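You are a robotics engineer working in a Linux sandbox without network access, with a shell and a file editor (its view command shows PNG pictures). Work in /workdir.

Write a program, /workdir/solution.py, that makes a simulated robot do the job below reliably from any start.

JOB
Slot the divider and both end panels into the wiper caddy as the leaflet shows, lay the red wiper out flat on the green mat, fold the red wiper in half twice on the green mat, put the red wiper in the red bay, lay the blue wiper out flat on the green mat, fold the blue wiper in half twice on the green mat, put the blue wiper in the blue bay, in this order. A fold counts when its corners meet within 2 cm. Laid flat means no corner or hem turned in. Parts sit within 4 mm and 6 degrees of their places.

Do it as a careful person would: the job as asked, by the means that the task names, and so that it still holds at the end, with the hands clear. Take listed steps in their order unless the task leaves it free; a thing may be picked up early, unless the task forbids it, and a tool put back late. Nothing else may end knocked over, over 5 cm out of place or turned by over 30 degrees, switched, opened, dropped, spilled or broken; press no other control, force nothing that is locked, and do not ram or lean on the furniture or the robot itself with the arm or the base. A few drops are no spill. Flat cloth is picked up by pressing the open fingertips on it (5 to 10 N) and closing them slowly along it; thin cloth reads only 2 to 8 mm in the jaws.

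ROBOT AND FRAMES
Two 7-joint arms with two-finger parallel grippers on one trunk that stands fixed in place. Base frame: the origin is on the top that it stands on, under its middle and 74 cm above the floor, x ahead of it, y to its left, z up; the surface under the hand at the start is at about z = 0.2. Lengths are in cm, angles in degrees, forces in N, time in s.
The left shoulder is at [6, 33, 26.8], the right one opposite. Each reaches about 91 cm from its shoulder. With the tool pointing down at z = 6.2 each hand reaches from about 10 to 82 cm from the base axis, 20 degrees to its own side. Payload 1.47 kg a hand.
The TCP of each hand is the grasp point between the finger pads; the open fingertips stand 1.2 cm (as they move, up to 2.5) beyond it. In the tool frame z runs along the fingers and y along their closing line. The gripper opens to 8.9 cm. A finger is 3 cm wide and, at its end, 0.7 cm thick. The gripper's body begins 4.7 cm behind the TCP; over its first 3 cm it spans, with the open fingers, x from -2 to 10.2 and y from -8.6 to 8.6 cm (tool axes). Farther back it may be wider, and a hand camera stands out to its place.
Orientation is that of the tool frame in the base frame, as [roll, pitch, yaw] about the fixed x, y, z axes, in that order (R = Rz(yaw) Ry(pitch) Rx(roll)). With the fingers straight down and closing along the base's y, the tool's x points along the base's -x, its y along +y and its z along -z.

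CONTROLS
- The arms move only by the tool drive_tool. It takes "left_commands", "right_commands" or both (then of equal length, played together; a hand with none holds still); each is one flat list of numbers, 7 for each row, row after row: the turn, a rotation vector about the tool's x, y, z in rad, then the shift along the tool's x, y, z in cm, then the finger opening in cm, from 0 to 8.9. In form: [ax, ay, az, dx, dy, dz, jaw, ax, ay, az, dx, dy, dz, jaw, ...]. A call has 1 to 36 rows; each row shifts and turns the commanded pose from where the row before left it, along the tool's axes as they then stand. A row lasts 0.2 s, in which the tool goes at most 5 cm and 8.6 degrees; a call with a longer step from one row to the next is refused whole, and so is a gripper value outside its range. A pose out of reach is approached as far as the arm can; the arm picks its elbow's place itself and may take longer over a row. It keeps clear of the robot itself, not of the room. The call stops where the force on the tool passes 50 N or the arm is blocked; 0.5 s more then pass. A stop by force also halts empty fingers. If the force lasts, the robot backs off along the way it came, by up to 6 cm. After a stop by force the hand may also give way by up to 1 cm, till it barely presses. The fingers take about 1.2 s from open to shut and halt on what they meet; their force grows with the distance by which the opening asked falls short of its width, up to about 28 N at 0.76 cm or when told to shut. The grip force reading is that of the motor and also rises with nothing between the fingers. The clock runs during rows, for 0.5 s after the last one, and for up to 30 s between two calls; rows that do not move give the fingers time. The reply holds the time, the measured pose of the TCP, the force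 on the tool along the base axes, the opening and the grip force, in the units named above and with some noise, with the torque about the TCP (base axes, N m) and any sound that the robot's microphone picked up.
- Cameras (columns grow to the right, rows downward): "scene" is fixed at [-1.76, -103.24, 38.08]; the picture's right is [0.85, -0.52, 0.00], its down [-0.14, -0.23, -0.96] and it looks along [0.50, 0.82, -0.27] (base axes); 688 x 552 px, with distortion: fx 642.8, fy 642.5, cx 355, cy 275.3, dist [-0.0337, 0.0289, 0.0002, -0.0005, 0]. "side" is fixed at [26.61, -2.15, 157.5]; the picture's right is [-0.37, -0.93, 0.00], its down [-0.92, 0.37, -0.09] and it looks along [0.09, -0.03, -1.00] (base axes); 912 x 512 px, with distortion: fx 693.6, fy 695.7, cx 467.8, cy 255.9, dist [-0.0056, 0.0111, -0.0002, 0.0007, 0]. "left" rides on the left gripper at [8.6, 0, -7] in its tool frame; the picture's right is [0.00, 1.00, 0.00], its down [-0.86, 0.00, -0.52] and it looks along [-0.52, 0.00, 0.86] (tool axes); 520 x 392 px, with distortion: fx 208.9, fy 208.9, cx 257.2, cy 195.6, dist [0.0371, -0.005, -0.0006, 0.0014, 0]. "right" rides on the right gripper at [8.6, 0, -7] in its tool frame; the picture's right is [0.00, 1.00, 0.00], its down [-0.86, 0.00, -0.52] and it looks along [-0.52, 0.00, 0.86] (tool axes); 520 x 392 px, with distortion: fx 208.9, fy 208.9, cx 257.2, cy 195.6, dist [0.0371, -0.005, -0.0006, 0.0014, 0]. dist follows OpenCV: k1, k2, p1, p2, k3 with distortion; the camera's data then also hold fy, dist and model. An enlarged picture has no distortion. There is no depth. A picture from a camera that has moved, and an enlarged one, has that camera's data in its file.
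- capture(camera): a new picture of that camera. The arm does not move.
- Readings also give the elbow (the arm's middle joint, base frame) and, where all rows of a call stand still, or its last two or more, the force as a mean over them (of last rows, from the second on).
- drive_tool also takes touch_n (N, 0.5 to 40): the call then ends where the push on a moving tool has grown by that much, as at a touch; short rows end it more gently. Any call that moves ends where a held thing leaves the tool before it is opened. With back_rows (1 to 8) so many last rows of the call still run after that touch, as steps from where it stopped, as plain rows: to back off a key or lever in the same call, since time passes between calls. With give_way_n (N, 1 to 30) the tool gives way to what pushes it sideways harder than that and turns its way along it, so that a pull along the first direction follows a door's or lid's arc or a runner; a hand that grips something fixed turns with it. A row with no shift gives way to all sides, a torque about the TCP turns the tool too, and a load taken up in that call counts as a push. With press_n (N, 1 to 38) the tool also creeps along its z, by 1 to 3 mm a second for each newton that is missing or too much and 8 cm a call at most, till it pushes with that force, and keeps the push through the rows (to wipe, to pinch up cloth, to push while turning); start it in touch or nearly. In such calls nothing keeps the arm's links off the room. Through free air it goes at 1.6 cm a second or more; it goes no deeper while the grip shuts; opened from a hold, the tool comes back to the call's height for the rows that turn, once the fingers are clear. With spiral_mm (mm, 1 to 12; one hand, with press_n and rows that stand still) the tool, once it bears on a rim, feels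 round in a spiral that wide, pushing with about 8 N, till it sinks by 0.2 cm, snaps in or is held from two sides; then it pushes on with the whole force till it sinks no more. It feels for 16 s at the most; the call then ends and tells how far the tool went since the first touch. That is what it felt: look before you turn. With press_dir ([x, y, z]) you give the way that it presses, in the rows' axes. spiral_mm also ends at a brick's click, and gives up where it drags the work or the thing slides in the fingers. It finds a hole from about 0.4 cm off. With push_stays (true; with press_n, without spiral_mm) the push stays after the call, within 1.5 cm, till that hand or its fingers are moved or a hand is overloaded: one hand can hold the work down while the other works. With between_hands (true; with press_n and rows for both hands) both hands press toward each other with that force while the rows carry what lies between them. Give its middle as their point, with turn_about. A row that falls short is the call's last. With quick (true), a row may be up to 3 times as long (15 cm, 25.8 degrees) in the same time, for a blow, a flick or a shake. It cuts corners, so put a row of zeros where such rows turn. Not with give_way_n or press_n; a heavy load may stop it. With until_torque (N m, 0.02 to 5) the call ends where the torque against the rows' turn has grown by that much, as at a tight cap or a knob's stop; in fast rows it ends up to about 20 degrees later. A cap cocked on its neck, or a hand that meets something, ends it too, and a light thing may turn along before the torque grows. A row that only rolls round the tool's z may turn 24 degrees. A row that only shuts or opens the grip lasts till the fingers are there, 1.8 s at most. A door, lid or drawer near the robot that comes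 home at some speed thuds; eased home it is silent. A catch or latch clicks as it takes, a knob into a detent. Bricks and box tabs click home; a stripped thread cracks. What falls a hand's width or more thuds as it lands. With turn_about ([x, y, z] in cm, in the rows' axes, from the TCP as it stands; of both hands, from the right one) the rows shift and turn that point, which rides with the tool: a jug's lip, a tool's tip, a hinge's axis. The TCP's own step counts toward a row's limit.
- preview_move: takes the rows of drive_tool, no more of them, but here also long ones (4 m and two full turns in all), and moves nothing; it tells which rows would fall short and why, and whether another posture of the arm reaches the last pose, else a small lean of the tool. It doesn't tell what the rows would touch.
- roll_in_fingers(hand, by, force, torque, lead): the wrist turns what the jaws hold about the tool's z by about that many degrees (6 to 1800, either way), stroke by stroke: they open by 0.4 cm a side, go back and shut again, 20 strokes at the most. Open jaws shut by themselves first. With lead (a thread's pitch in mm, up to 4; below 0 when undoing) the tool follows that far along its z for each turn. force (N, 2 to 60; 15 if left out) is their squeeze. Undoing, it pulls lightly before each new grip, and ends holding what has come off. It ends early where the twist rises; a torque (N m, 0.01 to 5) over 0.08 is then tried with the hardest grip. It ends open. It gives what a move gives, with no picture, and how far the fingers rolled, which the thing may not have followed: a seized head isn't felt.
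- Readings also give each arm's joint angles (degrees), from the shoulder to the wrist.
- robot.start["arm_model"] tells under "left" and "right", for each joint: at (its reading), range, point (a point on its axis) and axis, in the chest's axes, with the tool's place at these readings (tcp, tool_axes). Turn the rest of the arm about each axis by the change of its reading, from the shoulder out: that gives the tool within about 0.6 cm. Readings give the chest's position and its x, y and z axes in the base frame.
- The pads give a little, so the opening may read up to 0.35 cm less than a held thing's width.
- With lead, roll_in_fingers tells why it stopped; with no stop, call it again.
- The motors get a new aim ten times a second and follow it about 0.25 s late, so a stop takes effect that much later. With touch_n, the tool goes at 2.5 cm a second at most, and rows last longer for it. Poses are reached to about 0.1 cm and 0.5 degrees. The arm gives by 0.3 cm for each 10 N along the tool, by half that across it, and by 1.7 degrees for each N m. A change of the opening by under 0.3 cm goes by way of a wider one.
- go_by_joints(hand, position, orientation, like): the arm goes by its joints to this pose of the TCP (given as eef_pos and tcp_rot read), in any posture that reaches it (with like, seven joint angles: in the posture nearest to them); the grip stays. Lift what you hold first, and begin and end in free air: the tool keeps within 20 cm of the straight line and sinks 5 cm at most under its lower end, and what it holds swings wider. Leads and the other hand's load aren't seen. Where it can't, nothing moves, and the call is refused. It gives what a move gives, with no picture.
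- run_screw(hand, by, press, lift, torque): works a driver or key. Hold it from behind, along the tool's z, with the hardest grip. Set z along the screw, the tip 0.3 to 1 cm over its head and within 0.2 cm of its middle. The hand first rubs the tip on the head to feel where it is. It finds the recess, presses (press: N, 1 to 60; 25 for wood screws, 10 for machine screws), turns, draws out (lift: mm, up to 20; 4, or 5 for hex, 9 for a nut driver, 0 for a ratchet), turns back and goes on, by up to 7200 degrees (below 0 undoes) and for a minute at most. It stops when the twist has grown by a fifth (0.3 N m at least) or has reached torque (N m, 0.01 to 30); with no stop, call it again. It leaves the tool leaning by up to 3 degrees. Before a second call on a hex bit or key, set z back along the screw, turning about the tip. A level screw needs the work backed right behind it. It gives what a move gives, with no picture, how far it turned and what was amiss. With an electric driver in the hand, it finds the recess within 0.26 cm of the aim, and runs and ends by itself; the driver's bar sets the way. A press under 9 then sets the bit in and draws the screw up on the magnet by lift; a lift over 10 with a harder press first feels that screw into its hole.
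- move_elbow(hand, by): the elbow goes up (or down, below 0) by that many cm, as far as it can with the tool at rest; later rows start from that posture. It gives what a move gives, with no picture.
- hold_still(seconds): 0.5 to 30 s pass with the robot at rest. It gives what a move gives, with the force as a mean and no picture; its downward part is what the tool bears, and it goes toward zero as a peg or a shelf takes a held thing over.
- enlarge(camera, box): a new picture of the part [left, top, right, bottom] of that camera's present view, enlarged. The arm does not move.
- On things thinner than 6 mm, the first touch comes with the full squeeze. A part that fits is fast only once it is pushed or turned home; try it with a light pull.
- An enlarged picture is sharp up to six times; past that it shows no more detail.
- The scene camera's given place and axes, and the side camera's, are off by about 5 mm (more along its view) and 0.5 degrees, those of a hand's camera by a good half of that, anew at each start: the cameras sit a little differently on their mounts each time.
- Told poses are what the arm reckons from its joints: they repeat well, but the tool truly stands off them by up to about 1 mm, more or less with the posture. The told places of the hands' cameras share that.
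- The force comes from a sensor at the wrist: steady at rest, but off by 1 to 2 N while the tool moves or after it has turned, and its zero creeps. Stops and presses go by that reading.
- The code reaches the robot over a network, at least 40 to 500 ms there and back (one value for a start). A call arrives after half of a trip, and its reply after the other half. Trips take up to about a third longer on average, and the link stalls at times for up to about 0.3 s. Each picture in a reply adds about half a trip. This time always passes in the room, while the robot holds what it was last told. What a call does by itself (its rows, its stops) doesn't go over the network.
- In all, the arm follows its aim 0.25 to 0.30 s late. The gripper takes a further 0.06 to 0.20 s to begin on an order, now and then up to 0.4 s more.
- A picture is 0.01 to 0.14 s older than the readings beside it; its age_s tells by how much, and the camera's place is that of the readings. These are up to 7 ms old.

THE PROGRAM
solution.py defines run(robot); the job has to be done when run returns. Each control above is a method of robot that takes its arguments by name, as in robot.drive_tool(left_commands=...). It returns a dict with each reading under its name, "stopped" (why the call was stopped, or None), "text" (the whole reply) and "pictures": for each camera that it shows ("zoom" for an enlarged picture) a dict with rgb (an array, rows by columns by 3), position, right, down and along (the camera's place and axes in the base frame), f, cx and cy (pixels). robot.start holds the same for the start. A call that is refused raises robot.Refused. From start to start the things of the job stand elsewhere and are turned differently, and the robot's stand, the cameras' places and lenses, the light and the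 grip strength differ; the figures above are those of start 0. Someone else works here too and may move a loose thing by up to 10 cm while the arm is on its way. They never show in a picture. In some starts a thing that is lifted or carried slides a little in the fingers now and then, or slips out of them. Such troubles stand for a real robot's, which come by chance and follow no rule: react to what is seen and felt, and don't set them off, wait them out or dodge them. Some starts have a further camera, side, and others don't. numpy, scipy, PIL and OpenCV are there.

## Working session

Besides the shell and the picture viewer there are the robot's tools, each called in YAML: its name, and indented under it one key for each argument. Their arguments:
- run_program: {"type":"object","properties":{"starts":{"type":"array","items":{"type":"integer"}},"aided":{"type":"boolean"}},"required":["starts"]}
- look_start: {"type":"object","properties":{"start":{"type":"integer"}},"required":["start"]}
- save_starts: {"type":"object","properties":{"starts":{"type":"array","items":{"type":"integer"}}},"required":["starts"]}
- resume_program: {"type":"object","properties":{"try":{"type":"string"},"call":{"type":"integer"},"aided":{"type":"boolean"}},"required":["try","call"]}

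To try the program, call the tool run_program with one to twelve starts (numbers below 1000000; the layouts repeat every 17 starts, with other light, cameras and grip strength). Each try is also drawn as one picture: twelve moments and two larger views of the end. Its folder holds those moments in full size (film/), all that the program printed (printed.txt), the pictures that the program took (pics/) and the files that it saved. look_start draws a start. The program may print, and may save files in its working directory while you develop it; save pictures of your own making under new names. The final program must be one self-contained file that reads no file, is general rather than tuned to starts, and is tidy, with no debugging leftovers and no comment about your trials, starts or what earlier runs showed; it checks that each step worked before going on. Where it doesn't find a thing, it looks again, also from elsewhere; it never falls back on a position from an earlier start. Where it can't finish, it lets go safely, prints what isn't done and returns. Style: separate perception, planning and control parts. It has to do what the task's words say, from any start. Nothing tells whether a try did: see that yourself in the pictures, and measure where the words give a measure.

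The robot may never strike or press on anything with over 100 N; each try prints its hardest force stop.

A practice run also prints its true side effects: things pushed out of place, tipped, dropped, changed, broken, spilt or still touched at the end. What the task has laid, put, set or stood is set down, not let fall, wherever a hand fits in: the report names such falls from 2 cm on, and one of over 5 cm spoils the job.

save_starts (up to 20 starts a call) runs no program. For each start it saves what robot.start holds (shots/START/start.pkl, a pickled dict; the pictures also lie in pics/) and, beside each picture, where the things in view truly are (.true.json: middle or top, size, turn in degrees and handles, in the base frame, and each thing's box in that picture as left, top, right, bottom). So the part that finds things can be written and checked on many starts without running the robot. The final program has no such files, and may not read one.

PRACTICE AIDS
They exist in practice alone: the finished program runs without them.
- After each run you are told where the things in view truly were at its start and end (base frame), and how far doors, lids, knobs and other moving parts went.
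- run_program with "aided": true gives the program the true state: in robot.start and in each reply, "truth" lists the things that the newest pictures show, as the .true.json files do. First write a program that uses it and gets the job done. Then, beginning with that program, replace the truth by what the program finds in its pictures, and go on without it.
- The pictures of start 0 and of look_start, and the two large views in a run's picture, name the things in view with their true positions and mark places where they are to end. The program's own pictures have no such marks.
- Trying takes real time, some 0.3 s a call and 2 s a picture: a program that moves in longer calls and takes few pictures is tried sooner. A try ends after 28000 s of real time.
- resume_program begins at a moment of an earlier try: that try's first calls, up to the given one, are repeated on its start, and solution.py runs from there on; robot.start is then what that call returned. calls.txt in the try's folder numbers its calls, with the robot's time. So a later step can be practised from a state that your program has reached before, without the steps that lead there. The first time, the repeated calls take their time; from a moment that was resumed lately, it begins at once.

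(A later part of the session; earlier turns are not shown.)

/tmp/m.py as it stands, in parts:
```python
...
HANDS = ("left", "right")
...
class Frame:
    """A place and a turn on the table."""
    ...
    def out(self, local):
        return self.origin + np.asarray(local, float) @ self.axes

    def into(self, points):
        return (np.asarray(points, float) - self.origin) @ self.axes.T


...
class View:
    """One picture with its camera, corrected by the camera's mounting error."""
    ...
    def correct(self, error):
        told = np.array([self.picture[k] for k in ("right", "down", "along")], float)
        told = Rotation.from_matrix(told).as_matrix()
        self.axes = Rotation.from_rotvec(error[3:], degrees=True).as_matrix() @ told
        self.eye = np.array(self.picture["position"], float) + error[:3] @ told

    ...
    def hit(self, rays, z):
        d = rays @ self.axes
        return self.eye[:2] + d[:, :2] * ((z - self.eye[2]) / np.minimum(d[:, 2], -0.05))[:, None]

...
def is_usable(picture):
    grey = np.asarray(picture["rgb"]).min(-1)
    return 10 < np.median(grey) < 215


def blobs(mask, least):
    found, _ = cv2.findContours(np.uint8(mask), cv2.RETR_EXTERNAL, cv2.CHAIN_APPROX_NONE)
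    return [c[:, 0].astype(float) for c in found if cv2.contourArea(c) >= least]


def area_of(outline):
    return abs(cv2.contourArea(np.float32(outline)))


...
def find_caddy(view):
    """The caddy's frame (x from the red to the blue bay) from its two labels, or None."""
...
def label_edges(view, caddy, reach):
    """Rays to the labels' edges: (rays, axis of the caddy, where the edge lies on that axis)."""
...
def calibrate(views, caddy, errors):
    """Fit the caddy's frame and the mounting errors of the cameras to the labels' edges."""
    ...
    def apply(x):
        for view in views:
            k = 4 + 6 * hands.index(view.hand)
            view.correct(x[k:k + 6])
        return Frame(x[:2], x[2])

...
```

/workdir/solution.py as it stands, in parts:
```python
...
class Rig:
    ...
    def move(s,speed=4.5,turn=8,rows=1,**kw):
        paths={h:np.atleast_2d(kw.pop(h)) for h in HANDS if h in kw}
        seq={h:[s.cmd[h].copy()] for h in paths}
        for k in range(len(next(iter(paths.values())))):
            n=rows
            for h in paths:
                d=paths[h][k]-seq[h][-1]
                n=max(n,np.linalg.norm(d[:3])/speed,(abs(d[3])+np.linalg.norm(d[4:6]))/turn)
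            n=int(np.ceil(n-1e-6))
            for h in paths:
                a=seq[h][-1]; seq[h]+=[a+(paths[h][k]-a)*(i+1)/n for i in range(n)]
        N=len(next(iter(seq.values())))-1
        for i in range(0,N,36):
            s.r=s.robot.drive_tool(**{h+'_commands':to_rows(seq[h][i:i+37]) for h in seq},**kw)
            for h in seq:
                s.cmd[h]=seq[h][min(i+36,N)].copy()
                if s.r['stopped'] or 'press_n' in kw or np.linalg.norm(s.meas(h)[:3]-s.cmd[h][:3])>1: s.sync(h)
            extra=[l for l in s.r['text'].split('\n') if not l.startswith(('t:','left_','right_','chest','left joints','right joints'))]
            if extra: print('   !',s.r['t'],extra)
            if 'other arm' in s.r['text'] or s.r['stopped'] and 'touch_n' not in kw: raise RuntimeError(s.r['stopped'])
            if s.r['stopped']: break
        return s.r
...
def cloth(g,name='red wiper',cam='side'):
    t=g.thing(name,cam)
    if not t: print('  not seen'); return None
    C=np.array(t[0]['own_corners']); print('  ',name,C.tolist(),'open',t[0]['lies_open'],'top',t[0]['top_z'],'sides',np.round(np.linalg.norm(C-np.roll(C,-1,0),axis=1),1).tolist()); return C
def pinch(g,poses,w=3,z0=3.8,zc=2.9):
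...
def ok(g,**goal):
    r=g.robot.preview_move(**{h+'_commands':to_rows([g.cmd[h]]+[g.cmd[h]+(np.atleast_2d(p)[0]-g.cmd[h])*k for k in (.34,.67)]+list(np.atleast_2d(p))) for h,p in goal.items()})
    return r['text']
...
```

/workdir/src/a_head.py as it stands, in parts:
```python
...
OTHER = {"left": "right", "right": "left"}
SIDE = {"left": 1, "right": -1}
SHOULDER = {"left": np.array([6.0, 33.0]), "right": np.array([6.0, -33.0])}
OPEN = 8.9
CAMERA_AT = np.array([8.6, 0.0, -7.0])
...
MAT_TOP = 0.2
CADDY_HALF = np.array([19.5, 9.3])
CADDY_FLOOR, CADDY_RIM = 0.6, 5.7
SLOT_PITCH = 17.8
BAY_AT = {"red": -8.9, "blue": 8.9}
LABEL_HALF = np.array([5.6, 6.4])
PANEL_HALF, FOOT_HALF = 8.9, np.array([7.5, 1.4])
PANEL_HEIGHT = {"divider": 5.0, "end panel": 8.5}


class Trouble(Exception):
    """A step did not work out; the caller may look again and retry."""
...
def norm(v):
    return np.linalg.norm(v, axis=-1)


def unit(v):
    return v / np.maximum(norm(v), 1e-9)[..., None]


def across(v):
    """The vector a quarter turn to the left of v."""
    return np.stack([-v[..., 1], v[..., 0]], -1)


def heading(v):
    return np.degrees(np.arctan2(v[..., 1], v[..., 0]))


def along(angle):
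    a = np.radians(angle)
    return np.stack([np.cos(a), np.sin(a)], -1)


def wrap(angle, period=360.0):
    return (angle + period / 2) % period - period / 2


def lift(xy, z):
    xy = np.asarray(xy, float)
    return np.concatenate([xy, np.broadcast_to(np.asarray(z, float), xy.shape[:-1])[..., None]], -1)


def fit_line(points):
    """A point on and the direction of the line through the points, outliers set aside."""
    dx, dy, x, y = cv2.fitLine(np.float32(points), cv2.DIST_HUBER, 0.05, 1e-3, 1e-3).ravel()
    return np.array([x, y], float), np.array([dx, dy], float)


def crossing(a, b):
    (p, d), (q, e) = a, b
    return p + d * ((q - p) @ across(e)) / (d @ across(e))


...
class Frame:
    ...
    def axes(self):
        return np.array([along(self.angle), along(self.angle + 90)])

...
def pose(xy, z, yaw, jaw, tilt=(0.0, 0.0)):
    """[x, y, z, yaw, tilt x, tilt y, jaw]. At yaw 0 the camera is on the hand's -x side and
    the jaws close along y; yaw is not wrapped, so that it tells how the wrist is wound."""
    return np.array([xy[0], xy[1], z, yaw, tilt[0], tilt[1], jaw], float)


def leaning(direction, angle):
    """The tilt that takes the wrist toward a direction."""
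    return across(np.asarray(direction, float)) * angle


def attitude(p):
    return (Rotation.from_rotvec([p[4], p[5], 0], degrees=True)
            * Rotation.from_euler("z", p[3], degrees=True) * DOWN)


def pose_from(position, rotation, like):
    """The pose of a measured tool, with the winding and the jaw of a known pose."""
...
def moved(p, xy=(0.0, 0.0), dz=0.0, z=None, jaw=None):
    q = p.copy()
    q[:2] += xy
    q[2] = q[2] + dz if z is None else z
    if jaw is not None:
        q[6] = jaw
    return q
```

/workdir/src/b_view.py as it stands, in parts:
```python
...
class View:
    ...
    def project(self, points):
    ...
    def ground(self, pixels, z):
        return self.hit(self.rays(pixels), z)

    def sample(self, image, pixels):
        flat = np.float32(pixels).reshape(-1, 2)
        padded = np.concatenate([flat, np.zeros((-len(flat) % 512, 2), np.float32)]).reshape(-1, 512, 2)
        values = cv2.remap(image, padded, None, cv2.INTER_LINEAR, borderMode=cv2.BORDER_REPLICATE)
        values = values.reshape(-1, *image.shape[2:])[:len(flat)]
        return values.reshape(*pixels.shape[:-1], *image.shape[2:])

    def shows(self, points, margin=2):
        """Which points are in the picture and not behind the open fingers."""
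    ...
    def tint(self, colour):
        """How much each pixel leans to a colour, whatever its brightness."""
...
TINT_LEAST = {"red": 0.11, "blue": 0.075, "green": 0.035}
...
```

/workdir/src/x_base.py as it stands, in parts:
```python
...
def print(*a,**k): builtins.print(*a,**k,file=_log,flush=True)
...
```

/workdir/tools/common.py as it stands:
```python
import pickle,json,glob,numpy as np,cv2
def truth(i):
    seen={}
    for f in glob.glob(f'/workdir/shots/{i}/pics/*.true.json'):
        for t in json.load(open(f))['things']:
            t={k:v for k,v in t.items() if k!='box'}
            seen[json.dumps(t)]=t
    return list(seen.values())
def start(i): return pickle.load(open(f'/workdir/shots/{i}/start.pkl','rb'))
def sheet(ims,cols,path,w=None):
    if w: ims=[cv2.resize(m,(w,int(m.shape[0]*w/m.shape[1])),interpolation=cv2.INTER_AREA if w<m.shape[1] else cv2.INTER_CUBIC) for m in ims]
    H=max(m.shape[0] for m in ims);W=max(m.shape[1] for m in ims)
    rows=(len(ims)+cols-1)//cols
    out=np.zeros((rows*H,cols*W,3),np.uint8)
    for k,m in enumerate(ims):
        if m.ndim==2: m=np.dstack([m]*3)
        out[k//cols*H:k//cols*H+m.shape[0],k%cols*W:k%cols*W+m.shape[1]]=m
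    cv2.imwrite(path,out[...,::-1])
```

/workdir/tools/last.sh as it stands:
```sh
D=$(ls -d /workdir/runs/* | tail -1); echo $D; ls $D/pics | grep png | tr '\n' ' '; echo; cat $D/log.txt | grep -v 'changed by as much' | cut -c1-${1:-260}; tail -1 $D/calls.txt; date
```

```bash
cd /workdir && cat > /tmp/t2.py <<'E'
import sys,time; sys.path[:0]=['/tmp','/workdir/tools']
from m import *; import m
from common import *
np.set_printoptions(precision=3,suppress=True,linewidth=200)
S=[]
for s in (1,3,6,7,12,15):
    D=pickle.load(open(f'/workdir/runs/007_start{s}/data.pkl','rb'))
    T=[t for t in truth(s) if t['name']=='wiper caddy'][0]['centre']
    V=[View(d['pic'],d['hand']) for d in D]
    W=[v for v,d in zip(V,D) if d['tag']=='caddy']+[V[1]]
    c,e,r=calibrate(W,find_caddy(W[1]),{h:np.zeros(6) for h in HANDS})
    S.append((W,[label_edges(v,c,.7) for v in W],np.array(T[:2])))
def f(x):
    hx,hy,sp,z=x[:4]; out=[]
    for k,(W,E,T) in enumerate(S):
        e=x[4+9*k:10+9*k]; d=x[10+9*k:13+9*k]; out+=[e/.3,d/[.1,.1,.2]]; F=Frame(T+d[:2],d[2])
        for v,ed in zip(W,E):
            v.correct(e)
            for rays,axis,at in ed:
                want=np.sign(at)*hy if axis else np.sign(at)*(sp+np.sign(abs(at)-8.9)*hx)
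                out.append((F.into(v.hit(rays,z))[:,axis]-want)/.06)
    return np.concatenate(out)
r=optimize.least_squares(f,np.r_[5.5,6.45,8.9,.6,np.zeros(54)],loss='soft_l1'); print(r.x[:4]); print(r.x[4:].reshape(6,9)); print(np.median(abs(r.fun))*.06)
E
python /tmp/t2.py
```

```text
[5.543 6.546 8.961 0.357]
[[ 0.244  0.129  0.178  0.173  0.262 -0.161  0.019  0.072 -0.025]
 [ 0.052 -0.254  0.467 -0.098 -0.133 -0.236 -0.005  0.166  0.052]
 [ 0.278 -0.341  0.009 -0.03   0.006 -0.2   -0.005  0.089 -0.048]
 [-0.325 -0.051  0.485 -0.117 -0.699  0.07  -0.042  0.008  0.088]
 [ 0.076  0.023  0.208 -0.128 -0.354 -0.079 -0.081  0.054 -0.28 ]
 [-0.108  0.002  0.112 -0.09   0.093  0.079  0.003 -0.026  0.169]]
0.017551795002267223
```

```bash
cd /workdir && sed -i 's/hx,hy,sp,z=x\[:4\]; out=\[\]/hx,hy,sp,z=x[:4]; out=[(x[2:4]-[8.9,.6])\/[.001,ZS]]/' /tmp/t2.py && for z in .001 1; do sed "s/ZS/$z/; s/,loss='soft_l1'//" /tmp/t2.py > /tmp/t3.py; python /tmp/t3.py; done
```

```text
[5.511 6.508 8.901 0.6  ]
[[ 0.142  0.195  0.132  0.123  0.094 -0.186  0.018  0.068 -0.022]
 [ 0.09  -0.244  0.434 -0.053 -0.064 -0.135 -0.01   0.172  0.141]
 [ 0.167 -0.266 -0.029 -0.092 -0.178 -0.246 -0.007  0.083 -0.07 ]
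 [-0.265 -0.034  0.44  -0.084 -0.595  0.141 -0.043  0.013  0.134]
 [ 0.013  0.025  0.171 -0.067 -0.454 -0.058 -0.088  0.056 -0.23 ]
 [-0.105  0.024  0.078 -0.065  0.104  0.12  -0.001 -0.022  0.198]]
0.018725586133003125
[5.511 6.508 8.901 0.756]
[[ 0.144  0.222 -0.019  0.137  0.094 -0.177  0.022  0.065 -0.013]
 [ 0.097 -0.209  0.283 -0.053 -0.054 -0.131 -0.006  0.168  0.142]
 [ 0.168 -0.24  -0.18  -0.076 -0.179 -0.23  -0.003  0.08  -0.055]
 [-0.261  0.001  0.288 -0.083 -0.589  0.139 -0.039  0.01   0.131]
 [ 0.023  0.053  0.019 -0.055 -0.441 -0.034 -0.083  0.053 -0.209]
 [-0.096  0.056 -0.072 -0.061  0.117  0.133  0.004 -0.025  0.208]]
0.018488242167553626
```

```bash
cd /workdir && sed -i 's/LABEL_HALF = np.array(\[5.6, 6.4\])/LABEL_HALF = np.array([5.5, 6.5])/' src/a_head.py && cat > src/c_things.py <<'E'


@dataclass
class Mat:
    """The free part of the mat, in a frame at its near left corner: x away from the robot, y to the left."""
    frame: Frame
    foot: tuple

    def depth(self, y):
        """How far the mat is free before the leaflet's foot."""
        point, direction = self.foot
        return point[0] + (y - point[1]) * direction[0] / direction[1]


def find_mat(views, caddy):
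    """The mat's near and left edges and the foot of the leaflet, left of the caddy."""
    xs, ys = np.arange(-32, 26, 0.2), np.arange(CADDY_HALF[1] + 1, 70, 0.2)
    grid = caddy.out(np.stack(np.meshgrid(xs, ys, indexing="ij"), -1))
    points = lift(grid, MAT_TOP)
    green, seen = np.full(grid.shape[:2], -1.0), np.zeros(grid.shape[:2], bool)
    for view in views:
        shown = view.shows(points)
        green = np.where(shown & ~seen, view.sample(view.tint("green"), view.project(points)), green)
        seen |= shown
    level = np.percentile(green[40:190, 20:190], 70)
    if level < TINT_LEAST["green"]:
        raise Trouble("the green mat is not in sight")
    parts, count = ndimage.label(ndimage.binary_opening(green > 0.55 * level, iterations=3))
    mat = parts == 1 + np.argmax(np.bincount(parts[40:190, 20:190].ravel(), minlength=count + 1)[1:])
    inside = ndimage.binary_erosion(seen, iterations=3)

    def border(cells):
        cells = [cell for cell in cells if mat[cell] and inside[cell]]
        if len(cells) < 25:
            raise Trouble("an edge of the green mat is not in sight")
        found = np.array([grid[cell] for cell in cells])
        lines = [(a, unit(b - a)) for a, b in itertools.combinations(found[::max(1, len(found) // 25)], 2)]
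        near = max((np.abs((found - p) @ across(d)) < 0.3 for p, d in lines), key=np.sum)
        return fit_line(found[near])

    columns = np.flatnonzero(mat.sum(0) > 60)[15:-15]
    rows = np.flatnonzero(mat.sum(1) > 100)[8:-8]
    near = border([(mat[:, j].argmax(), j) for j in columns])
    far = border([(len(xs) - 1 - mat[::-1, j].argmax(), j) for j in columns])
    left = border([(i, len(ys) - 1 - mat[i, ::-1].argmax()) for i in rows])
    frame = Frame(crossing(near, left), caddy.angle + wrap(heading(near[1]) - 90 - caddy.angle, 180))
    return Mat(frame, (frame.into(far[0]), far[1] @ frame.axes.T))


# ---------------------------------------------------------------- perception: panels

@dataclass
class Panel:
    kind: str
    frame: Frame
    floor: float = MAT_TOP
    score: float = 0.0

    @property
    def top(self):
        return self.floor + PANEL_HEIGHT[self.kind]


def panel_edges(kind):
    """Points on a panel's edges, with the edges' directions and numbers, in the panel's own frame."""
    (a, b), height, sole = FOOT_HALF, PANEL_HEIGHT[kind], 0.25
    lines = [((-a, b, sole), (a, b, sole), 20), ((-a, -b, sole), (a, -b, sole), 20),
             ((-8.3, 0, height), (8.3, 0, height), 20),
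             ((a, -b, sole), (a, b, sole), 6), ((-a, -b, sole), (-a, b, sole), 6),
             ((PANEL_HALF, 0, 0.8), (PANEL_HALF, 0, height - 0.6), 6),
             ((-PANEL_HALF, 0, 0.8), (-PANEL_HALF, 0, height - 0.6), 6)]
    points, directions, numbers = [], [], []
    for k, (start, end, count) in enumerate(lines):
        start, end = np.array(start, float), np.array(end, float)
        points += [start + (end - start) * (i + 0.5) / count for i in range(count)]
        directions += [unit(end - start)] * count
        numbers += [k] * count
    return np.array(points), np.array(directions), np.array(numbers)


class EdgeMap:
    """How strongly a picture changes across each direction."""

    def __init__(self, view, blur):
        self.view = view
        image = np.log(cv2.GaussianBlur(view.rgb, (0, 0), 0.7) + 25)
        image = np.dstack([image.mean(-1), 2.0 * (image[..., 1] - (image[..., 0] + image[..., 2]) / 2)])
        gx, gy = (cv2.Sobel(image, cv2.CV_32F, *order, scale=0.125) for order in ((1, 0), (0, 1)))
        xx, xy, yy = (gx * gx).sum(-1), (gx * gy).sum(-1), (gy * gy).sum(-1)
        weight = 1 / (xx + yy + 0.04 ** 2)
        self.field = cv2.GaussianBlur(np.dstack([(yy - xx) * weight, -2 * xy * weight]), (0, 0), blur)

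    def support(self, points, directions):
        """From -1 to 1: whether the picture has an edge at these points that runs in these directions."""
        pixels = self.view.project(points)
        d = unit(self.view.project(points + 0.3 * directions) - pixels)
        f = self.view.sample(self.field, pixels)
        return f[..., 0] * (d[..., 0] ** 2 - d[..., 1] ** 2) + f[..., 1] * 2 * d[..., 0] * d[..., 1]


def panel_scores(maps, kind, places, floor):
    """How well a panel at each [x, y, angle] explains the pictures' edges."""
    local, local_directions, numbers = panel_edges(kind)
    u = along(places[:, 2])[:, None]

    def turned(v):
        return lift(v[:, :1] * u + v[:, 1:2] * across(u), v[:, 2])

    points, directions = turned(local) + lift(places[:, None, :2], floor), turned(local_directions)
    member = np.float32(numbers[:, None] == np.arange(7))
    total, count = 0.0, 0.0
    for edges in maps:
        view = edges.view
        side = ((view.eye[:2] - places[:, :2]) * across(u[:, 0])).sum(-1)[:, None]
        hidden = ((side * local[:, 1] < 0)
                  & (np.abs(side) * PANEL_HEIGHT[kind] > np.abs(local[:, 1]) * (view.eye[2] - PANEL_HEIGHT[kind])))
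        weight = view.shows(points) & ~hidden
        total = total + (edges.support(points, directions) * weight) @ member
        count = count + np.float32(weight) @ member
    edge = total / (count + 0.15 * member.sum(0))
    foot = (total[:, 0] + total[:, 1]) / (count[:, 0] + count[:, 1] + 6)
    long_edges = np.minimum(foot, edge[:, 2]) + (foot + edge[:, 2]) / 2
    return (long_edges + 0.8 * edge[:, 3:5].mean(1) + 0.4 * edge[:, 5:].mean(1)) / 3.2


def refine_panel(maps, kind, place, floor, reach):
    """The best fitting place near a guess, by a search that narrows."""
    steps = np.array(list(itertools.product((-1, -0.5, 0, 0.5, 1), repeat=3)))
    for scale in reach:
        u = along(place[2])
        shift = steps[:, :1] * 1.5 * u + steps[:, 1:2] * 0.7 * across(u)
        places = place + scale * np.concatenate([shift, steps[:, 2:] * 5], 1)
        scores = panel_scores(maps, kind, places, floor)
        place = places[scores.argmax()]
    return Panel(kind, Frame(place[:2], place[2]), floor, float(scores.max()))


def panel_guesses(view, kind, floor):
    """Places of a panel of which a straight stretch in the picture would be the top or a foot's edge."""
    grey = np.uint8(np.clip(100 * np.log(view.rgb[..., [0, 2]].mean(-1) / 25 + 1), 0, 255))
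    segments = cv2.createLineSegmentDetector().detect(grey)[0]
    guesses = [np.zeros((0, 3))]
    if segments is not None:
        for z, offsets in ((floor + PANEL_HEIGHT[kind], (0.0,)), (floor + 0.25, (-FOOT_HALF[1], FOOT_HALF[1]))):
            for a, b in view.ground(segments.reshape(-1, 2), z).reshape(-1, 2, 2):
                length, u = norm(b - a), unit(b - a)
                if 5 < length < 20:
                    slack = max(0.5, PANEL_HALF - length / 2)
                    for shift, offset in itertools.product(np.linspace(-slack, slack, 1 + 2 * int(slack + 0.5)), offsets):
                        guesses.append([[*((a + b) / 2 + shift * u + offset * across(u)), heading(u)]])
    return np.concatenate(guesses)


def find_panels(views, allowed):
    """The standing panels in the pictures, best first; `allowed` tells where one may stand."""
    coarse, fine = [EdgeMap(view, 1.3) for view in views], [EdgeMap(view, 0.7) for view in views]
    found = []
    for kind in PANEL_HEIGHT:
        places = np.concatenate([panel_guesses(view, kind, MAT_TOP) for view in views])
        places = places[allowed(places[:, :2])]
        scores = panel_scores(coarse, kind, places, MAT_TOP) if len(places) else np.zeros(0)
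        for _ in range(min(8, len(places))):
            best = places[scores.argmax()]
            offset = Frame(best[:2], best[2]).into(places[:, :2])
            scores[(np.abs(offset) < [4, 0.7]).all(1) & (np.abs(wrap(places[:, 2] - best[2], 180)) < 8)] = -9
            panel = refine_panel(coarse, kind, best, MAT_TOP, (1.0,))
            found.append(refine_panel(fine, kind, np.append(panel.frame.origin, panel.frame.angle), MAT_TOP, (0.5, 0.2)))
    kept = []
    for panel in sorted(found, key=lambda p: -p.score):
        spine = panel.frame.out([[u, 0] for u in range(-7, 8)])
        if panel.score > 0.3 and not any((np.abs(k.frame.into(spine)) < [8.0, 2.3]).all(1).any() for k in kept):
            kept.append(panel)
    return kept
E
cat src/a_head.py src/b_view.py src/c_things.py > /tmp/m.py; cat > /tmp/t1.py <<'E'
import sys,time; sys.path[:0]=['/tmp','/workdir/tools']
from m import *; import m
from common import *
np.set_printoptions(precision=2,suppress=True,linewidth=200)
ims=[]
for s in (1,3,6,7,12,15):
    D=pickle.load(open(f'/workdir/runs/007_start{s}/data.pkl','rb')); TT=truth(s)
    V=[View(d['pic'],d['hand']) for d in D]
    W=[v for v,d in zip(V,D) if d['tag']=='caddy']+[V[1]]
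    c,e,r=calibrate(W,find_caddy(W[1]),{h:np.zeros(6) for h in HANDS})
    V=[View(d['pic'],d['hand'],e[d['hand']]) for d in D]
    t=time.time(); M=find_mat([V[6],V[8]],c); L=[t for t in TT if 'leaflet' in t['name']][0]; G=[t for t in TT if 'mat' in t['name']][0]
    print(s,'mat',M.frame.origin-np.array(G['top'][:2])-[-25.8,32.5],round(M.frame.angle,2),'foot',round(M.frame.origin[0]+M.depth(L['centre'][1]-M.frame.origin[1])-L['centre'][0],2),round(float(heading(M.foot[1]))%180,1),L['yaw']%180,round(time.time()-t,2))
    def allowed(p):
        q=c.into(p); w=M.frame.into(p); return (q[:,1]>11)&(q[:,1]<65)&(q[:,0]>-40)&(w[:,0]<M.depth(w[:,1])-1)
    t=time.time(); P=find_panels([V[6],V[8]],allowed)
    for p in P:
        k=min([t for t in TT if t['name'].startswith('caddy ')],key=lambda t:norm(np.array(t['centre'][:2])-p.frame.origin))
        print('   ',p.kind,round(p.score,2),k['name'],Frame(np.array(k['centre'][:2]),k['yaw']).into(p.frame.origin),round(wrap(p.frame.angle-k['yaw'],180),1))
    print('   t',round(time.time()-t,2))
    for v in (V[6],V[0]):
        im=cv2.resize(v.rgb.astype(np.uint8),None,fx=1.5,fy=1.5); F=Frame(np.array(L['centre'][:2]),L['yaw']+90)
        for y in (-21,21):
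            for x,z,col in ((-9.65,.2,(255,0,0)),(0,26.7,(255,255,0)),(3,26.7,(0,255,0)),(6,26.7,(0,255,255)),(9.65,26.7,(255,0,255))):
                cv2.circle(im,tuple(int(a) for a in v.project(lift(F.out([x,y]),z))*1.5),4,col,1)
                if z>1: cv2.line(im,tuple(int(a) for a in v.project(lift(F.out([-9.65,y]),.2))*1.5),tuple(int(a) for a in v.project(lift(F.out([(x-9.65)/2,y]),13.45))*1.5),col,1)
        if s in (1,15): ims.append(im)
sheet(ims,2,'/workdir/v/a.png')
E
python /tmp/t1.py
```

```text
1 mat [-0.03  0.48] -0.06 foot -9.69 94.4 94.0 0.06
    end panel 0.68 caddy end panel [-0.19  0.01] -0.3
    end panel 0.65 caddy end panel [-0.05  0.02] -0.7
    divider 0.6 caddy divider [-0.23 -0.15] -0.3
   t 0.55
3 mat [-0.35  0.32] 0.15 foot -9.97 90.8 91.0 0.05
    end panel 0.69 caddy end panel [-0.33 -0.2 ] 0.3
    divider 0.65 caddy divider [-0.15 -0.32] -0.1
    end panel 0.56 caddy end panel [-0.19  0.22] 0.6
   t 0.57
6 mat [-0.14  0.32] -0.07 foot -9.82 93.2 93.0 0.05
    end panel 0.67 caddy end panel [-0.16 -0.15] -0.5
    end panel 0.62 caddy end panel [0.16 0.34] 0.1
    divider 0.52 caddy divider [-0.14 -0.15] 0.4
   t 0.51
7 mat [-0.22  0.13] -0.12 foot -10.03 90.3 90.0 0.05
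    end panel 0.67 caddy end panel [ 0.06 -0.24] -0.1
    end panel 0.67 caddy end panel [-0.04 -0.22] 0.2
    divider 0.63 caddy divider [-0.01 -0.24] 0.2
   t 0.48
12 mat [-0.22  0.25] -0.06 foot -9.83 92.8 93.0 0.05
    end panel 0.71 caddy end panel [-0.03 -0.22] -0.3
    end panel 0.69 caddy end panel [0.07 0.06] 0.1
    divider 0.6 caddy divider [ 0.24 -0.05] 0.6
   t 0.58
15 mat [-0.27  0.08] 0.29 foot -9.97 90.0 90.0 0.07
    end panel 0.66 caddy end panel [-0.    0.18] 0.2
    end panel 0.64 caddy end panel [-0.14  0.01] -0.3
    divider 0.63 caddy divider [0.03 0.03] 0.1
   t 0.57
```

View /workdir/v/a.png

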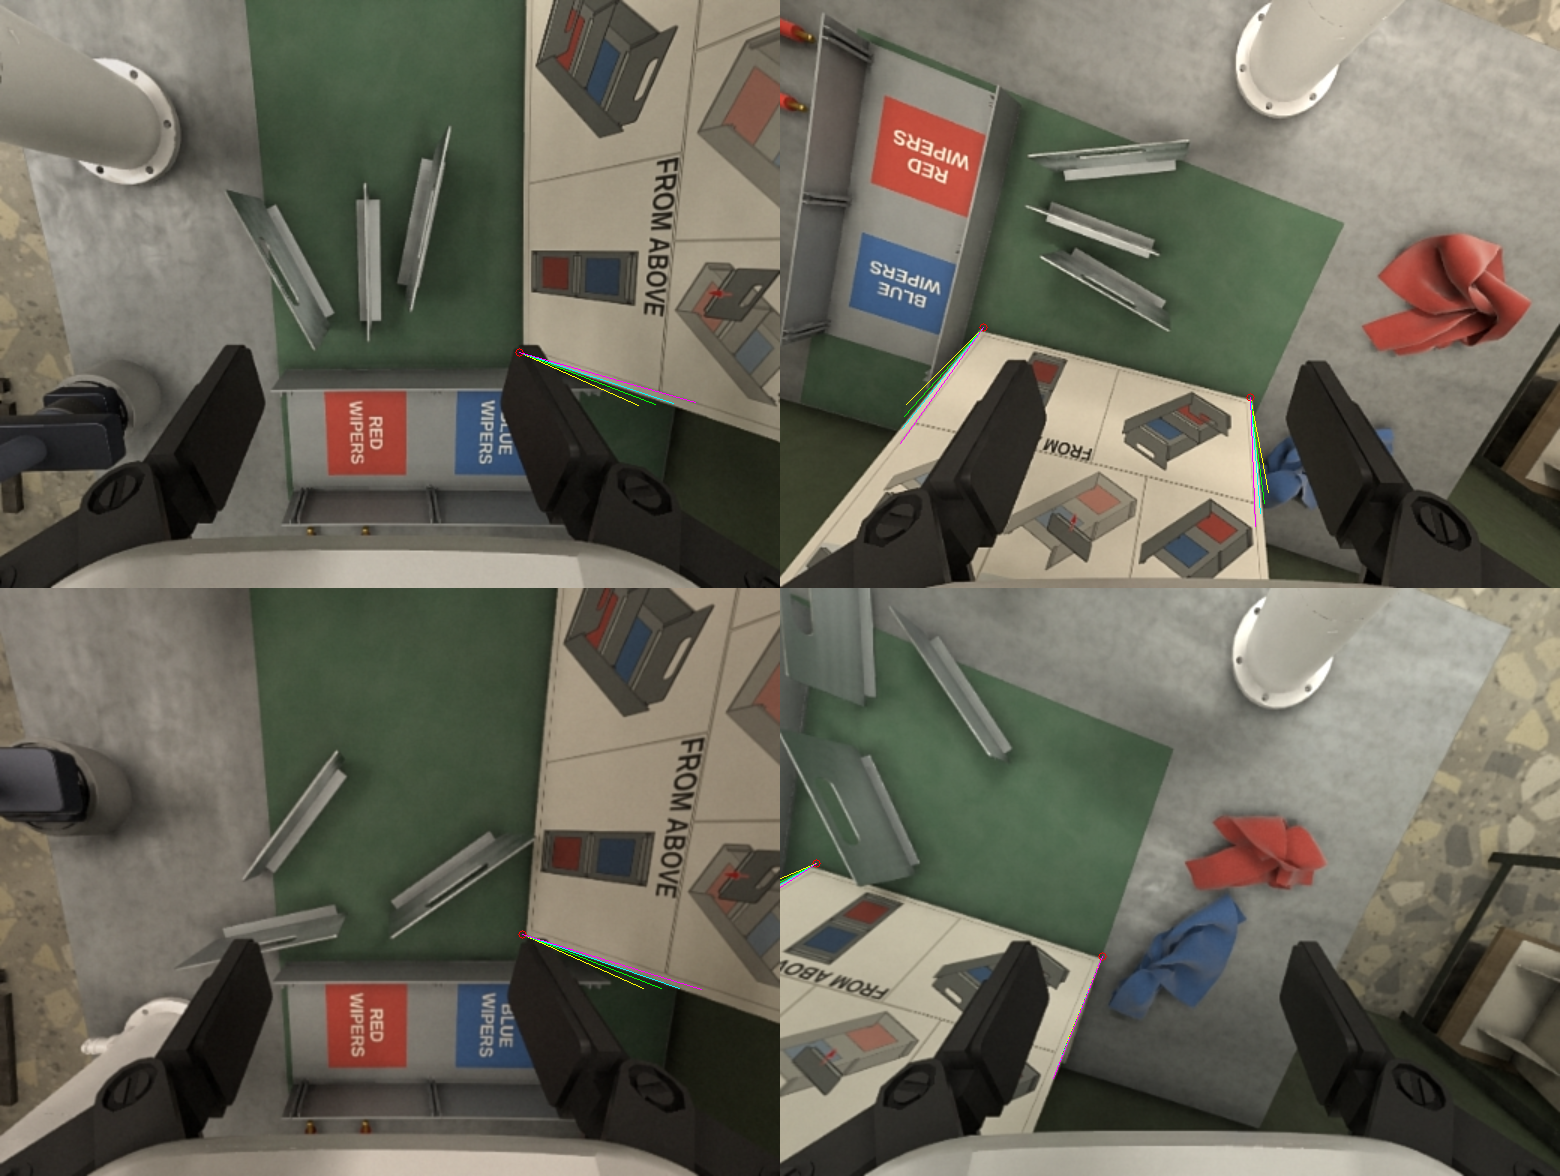

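```bash
cd /workdir && python - <<'E'
s=open('src/a_head.py').read()
s=s.replace('''PANEL_HEIGHT = {"divider": 5.0, "end panel": 8.5}
''','''PANEL_HEIGHT = {"divider": 5.0, "end panel": 8.5}
LEAFLET_SLOPE, LEAFLET_TOP, LEAFLET_SPAN = 0.58, 27.5, (-45.0, 2.5)
WIPER = 27.5
''')
open('src/a_head.py','w').write(s)
E
cat > src/d_cloth.py <<'E'


# ---------------------------------------------------------------- perception: wipers

STEP = 0.25


@dataclass
class Corner:
    """A tip of an outline. Its arms point away from it, forward and backward along the outline."""
    index: int
    point: np.ndarray
    forward: np.ndarray
    backward: np.ndarray
    roughness: float

    @property
    def angle(self):
        return float((heading(self.backward) - heading(self.forward)) % 360)

    @property
    def inward(self):
        return along(heading(self.forward) + self.angle / 2)

    @property
    def doubt(self):
        """Near 0 for a square, crisp tip such as a corner of the cloth itself."""
        return abs(self.angle - 88) / 25 + self.roughness / 0.25


class Outline:
    """A wiper's silhouette on the table, counter-clockwise in even steps."""

    def __init__(self, points, whole=True):
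        if cv2.contourArea(np.float32(points), oriented=True) < 0:
            points = points[::-1]
        points = ndimage.gaussian_filter1d(points, 0.8, axis=0, mode="wrap")
        closed = np.concatenate([points, points[:1]])
        way = np.concatenate([[0], np.cumsum(norm(np.diff(closed, axis=0)))])
        stations = np.arange(0, way[-1], STEP)
        self.points = np.stack([np.interp(stations, way, closed[:, k]) for k in (0, 1)], -1)
        self.whole, self.area = whole, area_of(points)
        self.middle = (points.min(0) + points.max(0)) / 2

    def stretch(self, start, end):
        return self.points[np.arange(start, end + 1) % len(self.points)]

    def between(self, a, b):
        return self.stretch(a.index, a.index + (b.index - a.index) % len(self.points))

    def corner(self, index, arm=3.0):
        n, tip = int(arm / STEP), self.points[index]
        arms = self.stretch(index + 2, index + n), self.stretch(index - n, index - 2)
        lines = [fit_line(points) for points in arms]
        lines = [(p, d * np.sign((p - tip) @ d)) for p, d in lines]
        roughness = max(np.abs((points - p) @ across(d)).max() for points, (p, d) in zip(arms, lines))
        point = crossing(*lines) if abs(lines[0][1] @ across(lines[1][1])) > 0.2 else tip
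        blunt = norm(point - tip)
        return Corner(index, point if blunt < 0.5 else tip, lines[0][1], lines[1][1],
                      roughness + max(0.0, min(blunt, 1.5) - 0.25))

    def corners(self, widest=140):
        """The convex tips."""
        turn = sum(wrap(heading(np.roll(self.points, -n, 0) - self.points)
                        - heading(self.points - np.roll(self.points, n, 0))) for n in (3, 7)) / 2
        peaks = (turn == ndimage.maximum_filter1d(turn, 13, mode="wrap")) & (turn > 30)
        return [c for c in map(self.corner, np.flatnonzero(peaks)) if c.angle < widest]

    def farthest(self, direction, near=None, within=6.0):
        """The corner that stands out most in a direction, if need be among the points near a place."""
        reach = self.points @ direction
        if near is not None:
            reach = np.where(norm(self.points - near) < within, reach, -np.inf)
            if not np.isfinite(reach.max()):
                raise Trouble("the wiper is not where it was laid")
        return self.corner(int(reach.argmax()))

    def box(self, angle):
        """The four corners of a roughly oblong outline, counter-clockwise from the near right one."""
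        return [self.farthest(along(angle + turn)) for turn in (225, 315, 45, 135)]

    def turn(self):
        return float(wrap(cv2.minAreaRect(np.float32(self.points))[2], 90))


def find_wiper(view, colour, allowed, z=0.45):
    """The largest patch of the colour whose middle is at an allowed place, or None."""
    mask = cv2.morphologyEx(np.uint8(view.tint(colour) > TINT_LEAST[colour]), cv2.MORPH_CLOSE, np.ones((3, 3)))
    found = [view.ground(blob, z) for blob in blobs(cv2.morphologyEx(mask, cv2.MORPH_OPEN, np.ones((2, 2))), 150)]
    found = [points for points in found if area_of(points) > 25 and allowed(np.median(points, 0))]
    if not found:
        return None
    points = max(found, key=area_of)
    return Outline(points, bool(view.shows(lift(points, z), margin=3).all()))


@dataclass
class Sheet:
    """An outline read as a wiper lying open."""
    corners: list
    frame: Frame
    shortfall: np.ndarray
    cover: float
    dent: float

    @property
    def open(self):
        """All four corners and all hems are out."""
        return (self.cover > 0.84 and self.dent < 1.6 and norm(self.shortfall).max() < 2.6
                and all(abs(c.angle - 90) < 22 and c.roughness < 0.45 for c in self.corners))

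    @property
    def flat(self):
        return self.open and self.cover > 0.955 and self.dent < 0.9 and norm(self.shortfall).max() < 0.9


def read_sheet(outline):
    corners = outline.box(outline.turn())
    points = np.array([c.point for c in corners])
    square = np.array([[-1, -1], [1, -1], [1, 1], [-1, 1]]) * WIPER / 2
    offsets = points - points.mean(0)
    frame = Frame(points.mean(0), float(np.mean(wrap(heading(offsets) - heading(square)))))
    dent = max(np.abs((outline.between(a, b) - a.point) @ across(unit(b.point - a.point))).max()
               for a, b in zip(corners, corners[1:] + corners[:1]))
    return Sheet(corners, frame, frame.out(square) - points, outline.area / WIPER ** 2, float(dent))


def hems(outline):
    """Pairs of tips that may be the two ends of one hem, as (doubt, first, second), likeliest first."""
    found = []
    for a, b in itertools.permutations(outline.corners(), 2):
        length, edge = norm(b.point - a.point), outline.between(a, b)
        if 0.7 * WIPER < length < WIPER + 2 and len(edge) * STEP < 1.45 * WIPER:
            u = unit(b.point - a.point)
            bulge = (edge - a.point) @ -across(u)
            skew = abs(wrap(heading(a.forward) - heading(u))) + abs(wrap(heading(b.backward) - heading(-u)))
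            found.append((abs(length - WIPER + 0.5) / 2 + max(bulge.max(), -0.5 * bulge.min()) / 2 + skew / 60
                          + (min(a.doubt, 3) + min(b.doubt, 3)) / 2, a, b))
    return sorted(found, key=lambda hem: hem[0])
E
cat > src/e_plan.py <<'E'


# ---------------------------------------------------------------- planning: reach and room

TRAVEL_HEIGHT = 15.0
TIP_ON_CLOTH = 2.9
LOOK_PITCH = 12.0


def azimuth(hand, xy):
    return float(heading(np.asarray(xy[:2]) - SHOULDER[hand]))


def wound(hand, xy, yaw):
    """The count of a yaw that lies in the middle turn of the wrist at a place."""
    middle = azimuth(hand, xy) + 180 * SIDE[hand]
    return middle + wrap(yaw - middle)


def twist(hand, p):
    return abs(p[3] - azimuth(hand, p) - 180 * SIDE[hand])


def strain(hand, p):
    """By how much a pose is too far (above 0) or too near (below 0) for the arm."""
    finger = attitude(p).apply([0, 0, 1.0])
    wrist = p[:3] - 26.9 * finger - lift(SHOULDER[hand], 26.8)
    sideways = wrist - (wrist @ finger) * finger
    far = norm(wrist - 7.6 * unit(sideways)) - 62.5
    return max(far, 0.0) + min(norm(wrist[:2]) - 17.0, 0.0)


def eased(hand, p):
    """The pose, leaned toward or away from the shoulder as far as the arm needs."""
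    q = p.copy()
    for _ in range(15):
        excess = strain(hand, q)
        if excess == 0:
            break
        q[4:6] += leaning(along(azimuth(hand, p)), -3 * np.sign(excess))
    return q


def hand_points(p):
    """Points on the outside of the hand."""
    tip, body = p[6] / 2 + 0.7, 6.3 + 0.26 * p[6]
    half = [(1.5, tip, 2.4), (-1.5, tip, 2.4), (1.8, tip + 2.6, -1.5), (-1.8, tip + 2.6, -1.5),
            (2, body, -4.7), (-2, body, -4.7), (10.2, 2.5, -4.7), (12, 2.5, -8),
            (4, 6.5, -12), (-4, 6.5, -12), (7, 7, -24), (-7, 7, -24)]
    return p[:3] + attitude(p).apply([(x, y * s, z) for x, y, z in half for s in (-1, 1)])


@dataclass
class Table:
    """What is known of the work place."""
    caddy: Frame = None
    mat: Mat = None
    sighted: dict = field(default_factory=dict)

    def in_leaflet(self, points, margin=0.8):
        local = self.mat.frame.into(points[..., :2])
        behind = local[..., 0] - self.mat.depth(local[..., 1]) - LEAFLET_SLOPE * points[..., 2]
        return ((behind > -margin) & (points[..., 2] < LEAFLET_TOP + margin)
                & (local[..., 1] > LEAFLET_SPAN[0]) & (local[..., 1] < LEAFLET_SPAN[1]))

    def in_caddy(self, points, margin=0.6):
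        local = np.abs(self.caddy.into(points[..., :2]))
        height = np.where(local[..., 0] > SLOT_PITCH - 2, CADDY_FLOOR + PANEL_HEIGHT["end panel"], CADDY_RIM)
        return (local < CADDY_HALF + margin).all(-1) & (points[..., 2] < height + margin)

    def roomy(self, p, caddy=True):
        """Whether the hand at this pose is clear of the leaflet and the caddy."""
        points = hand_points(p)
        return not ((self.mat and self.in_leaflet(points).any())
                    or (caddy and self.caddy and self.in_caddy(points).any()))

    def beside_caddy(self, xy):
        """Whether loose things of the job may lie at a place."""
        local = self.caddy.into(xy)
        return ((local[..., 1] > CADDY_HALF[1] + 1) & (local[..., 0] > -42) & (local[..., 0] < 32)
                & ~self.in_leaflet(lift(xy, 0.0), margin=0.0))

    def free_span(self):
        """The free stretch of the mat along its y."""
        wall = self.mat.frame.into(self.caddy.out([[-CADDY_HALF[0], CADDY_HALF[1]], CADDY_HALF]))
        return wall[:, 1].max(), 0.0

    def spot(self):
        """Where a wiper is to lie open: on the mat, and as nearly between the arms as can be."""
        low, high = self.free_span()
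        y = np.clip(self.mat.frame.into([30.0, 0.0])[1], low + WIPER / 2 + 3.0, high - WIPER / 2 - 1.5)
        depth = min(self.mat.depth(y - WIPER / 2), self.mat.depth(y + WIPER / 2))
        return Frame(self.mat.frame.out([depth / 2, y]), self.mat.frame.angle), depth / 2

    def on_mat(self, outline, slack=0.3):
        local = self.mat.frame.into(outline.points)
        return local[:, 0].min() > -slack and local[:, 1].max() < slack


def viewpoint(hand, target, height, yaw):
    """A pose from which the hand's camera looks down on a place, from aside if the arm needs that."""
    back = -along(azimuth(hand, target))
    upright = attitude(pose(target, 0, yaw, OPEN, leaning(along(yaw), LOOK_PITCH)))
    for aside in (0, 4, -4, 8, -8, 12, -12, 16, 20, 25, 30, 35):
        rotation = Rotation.from_rotvec(lift(leaning(back, np.degrees(np.arctan2(aside, height))), 0), degrees=True) * upright
        position = lift(target + aside * back, height) - rotation.apply(CAMERA_AT)
        p = pose_from(position, rotation, pose(target, 0, wound(hand, position, yaw), OPEN))
        if strain(hand, p) == 0:
            break
    return p


def resting(hand):
    xy = SHOULDER[hand] + [19.0, 17.0 * SIDE[hand]]
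    return pose(xy, 30.0, azimuth(hand, xy) + 170 * SIDE[hand], OPEN)


def route(hand, start, goal, height=TRAVEL_HEIGHT):
    """Up, round the arm's own base and down: always four poses."""
    up, over = moved(start, z=max(start[2], height)), moved(goal, z=max(goal[2], height))
    middle = (up + over) / 2
    radius = min(norm(up[:2] - SHOULDER[hand]), norm(over[:2] - SHOULDER[hand]), 30.0)
    if norm(middle[:2] - SHOULDER[hand]) < radius:
        middle[:2] = SHOULDER[hand] + radius * unit(middle[:2] - SHOULDER[hand])
    return [up, middle, over, goal]


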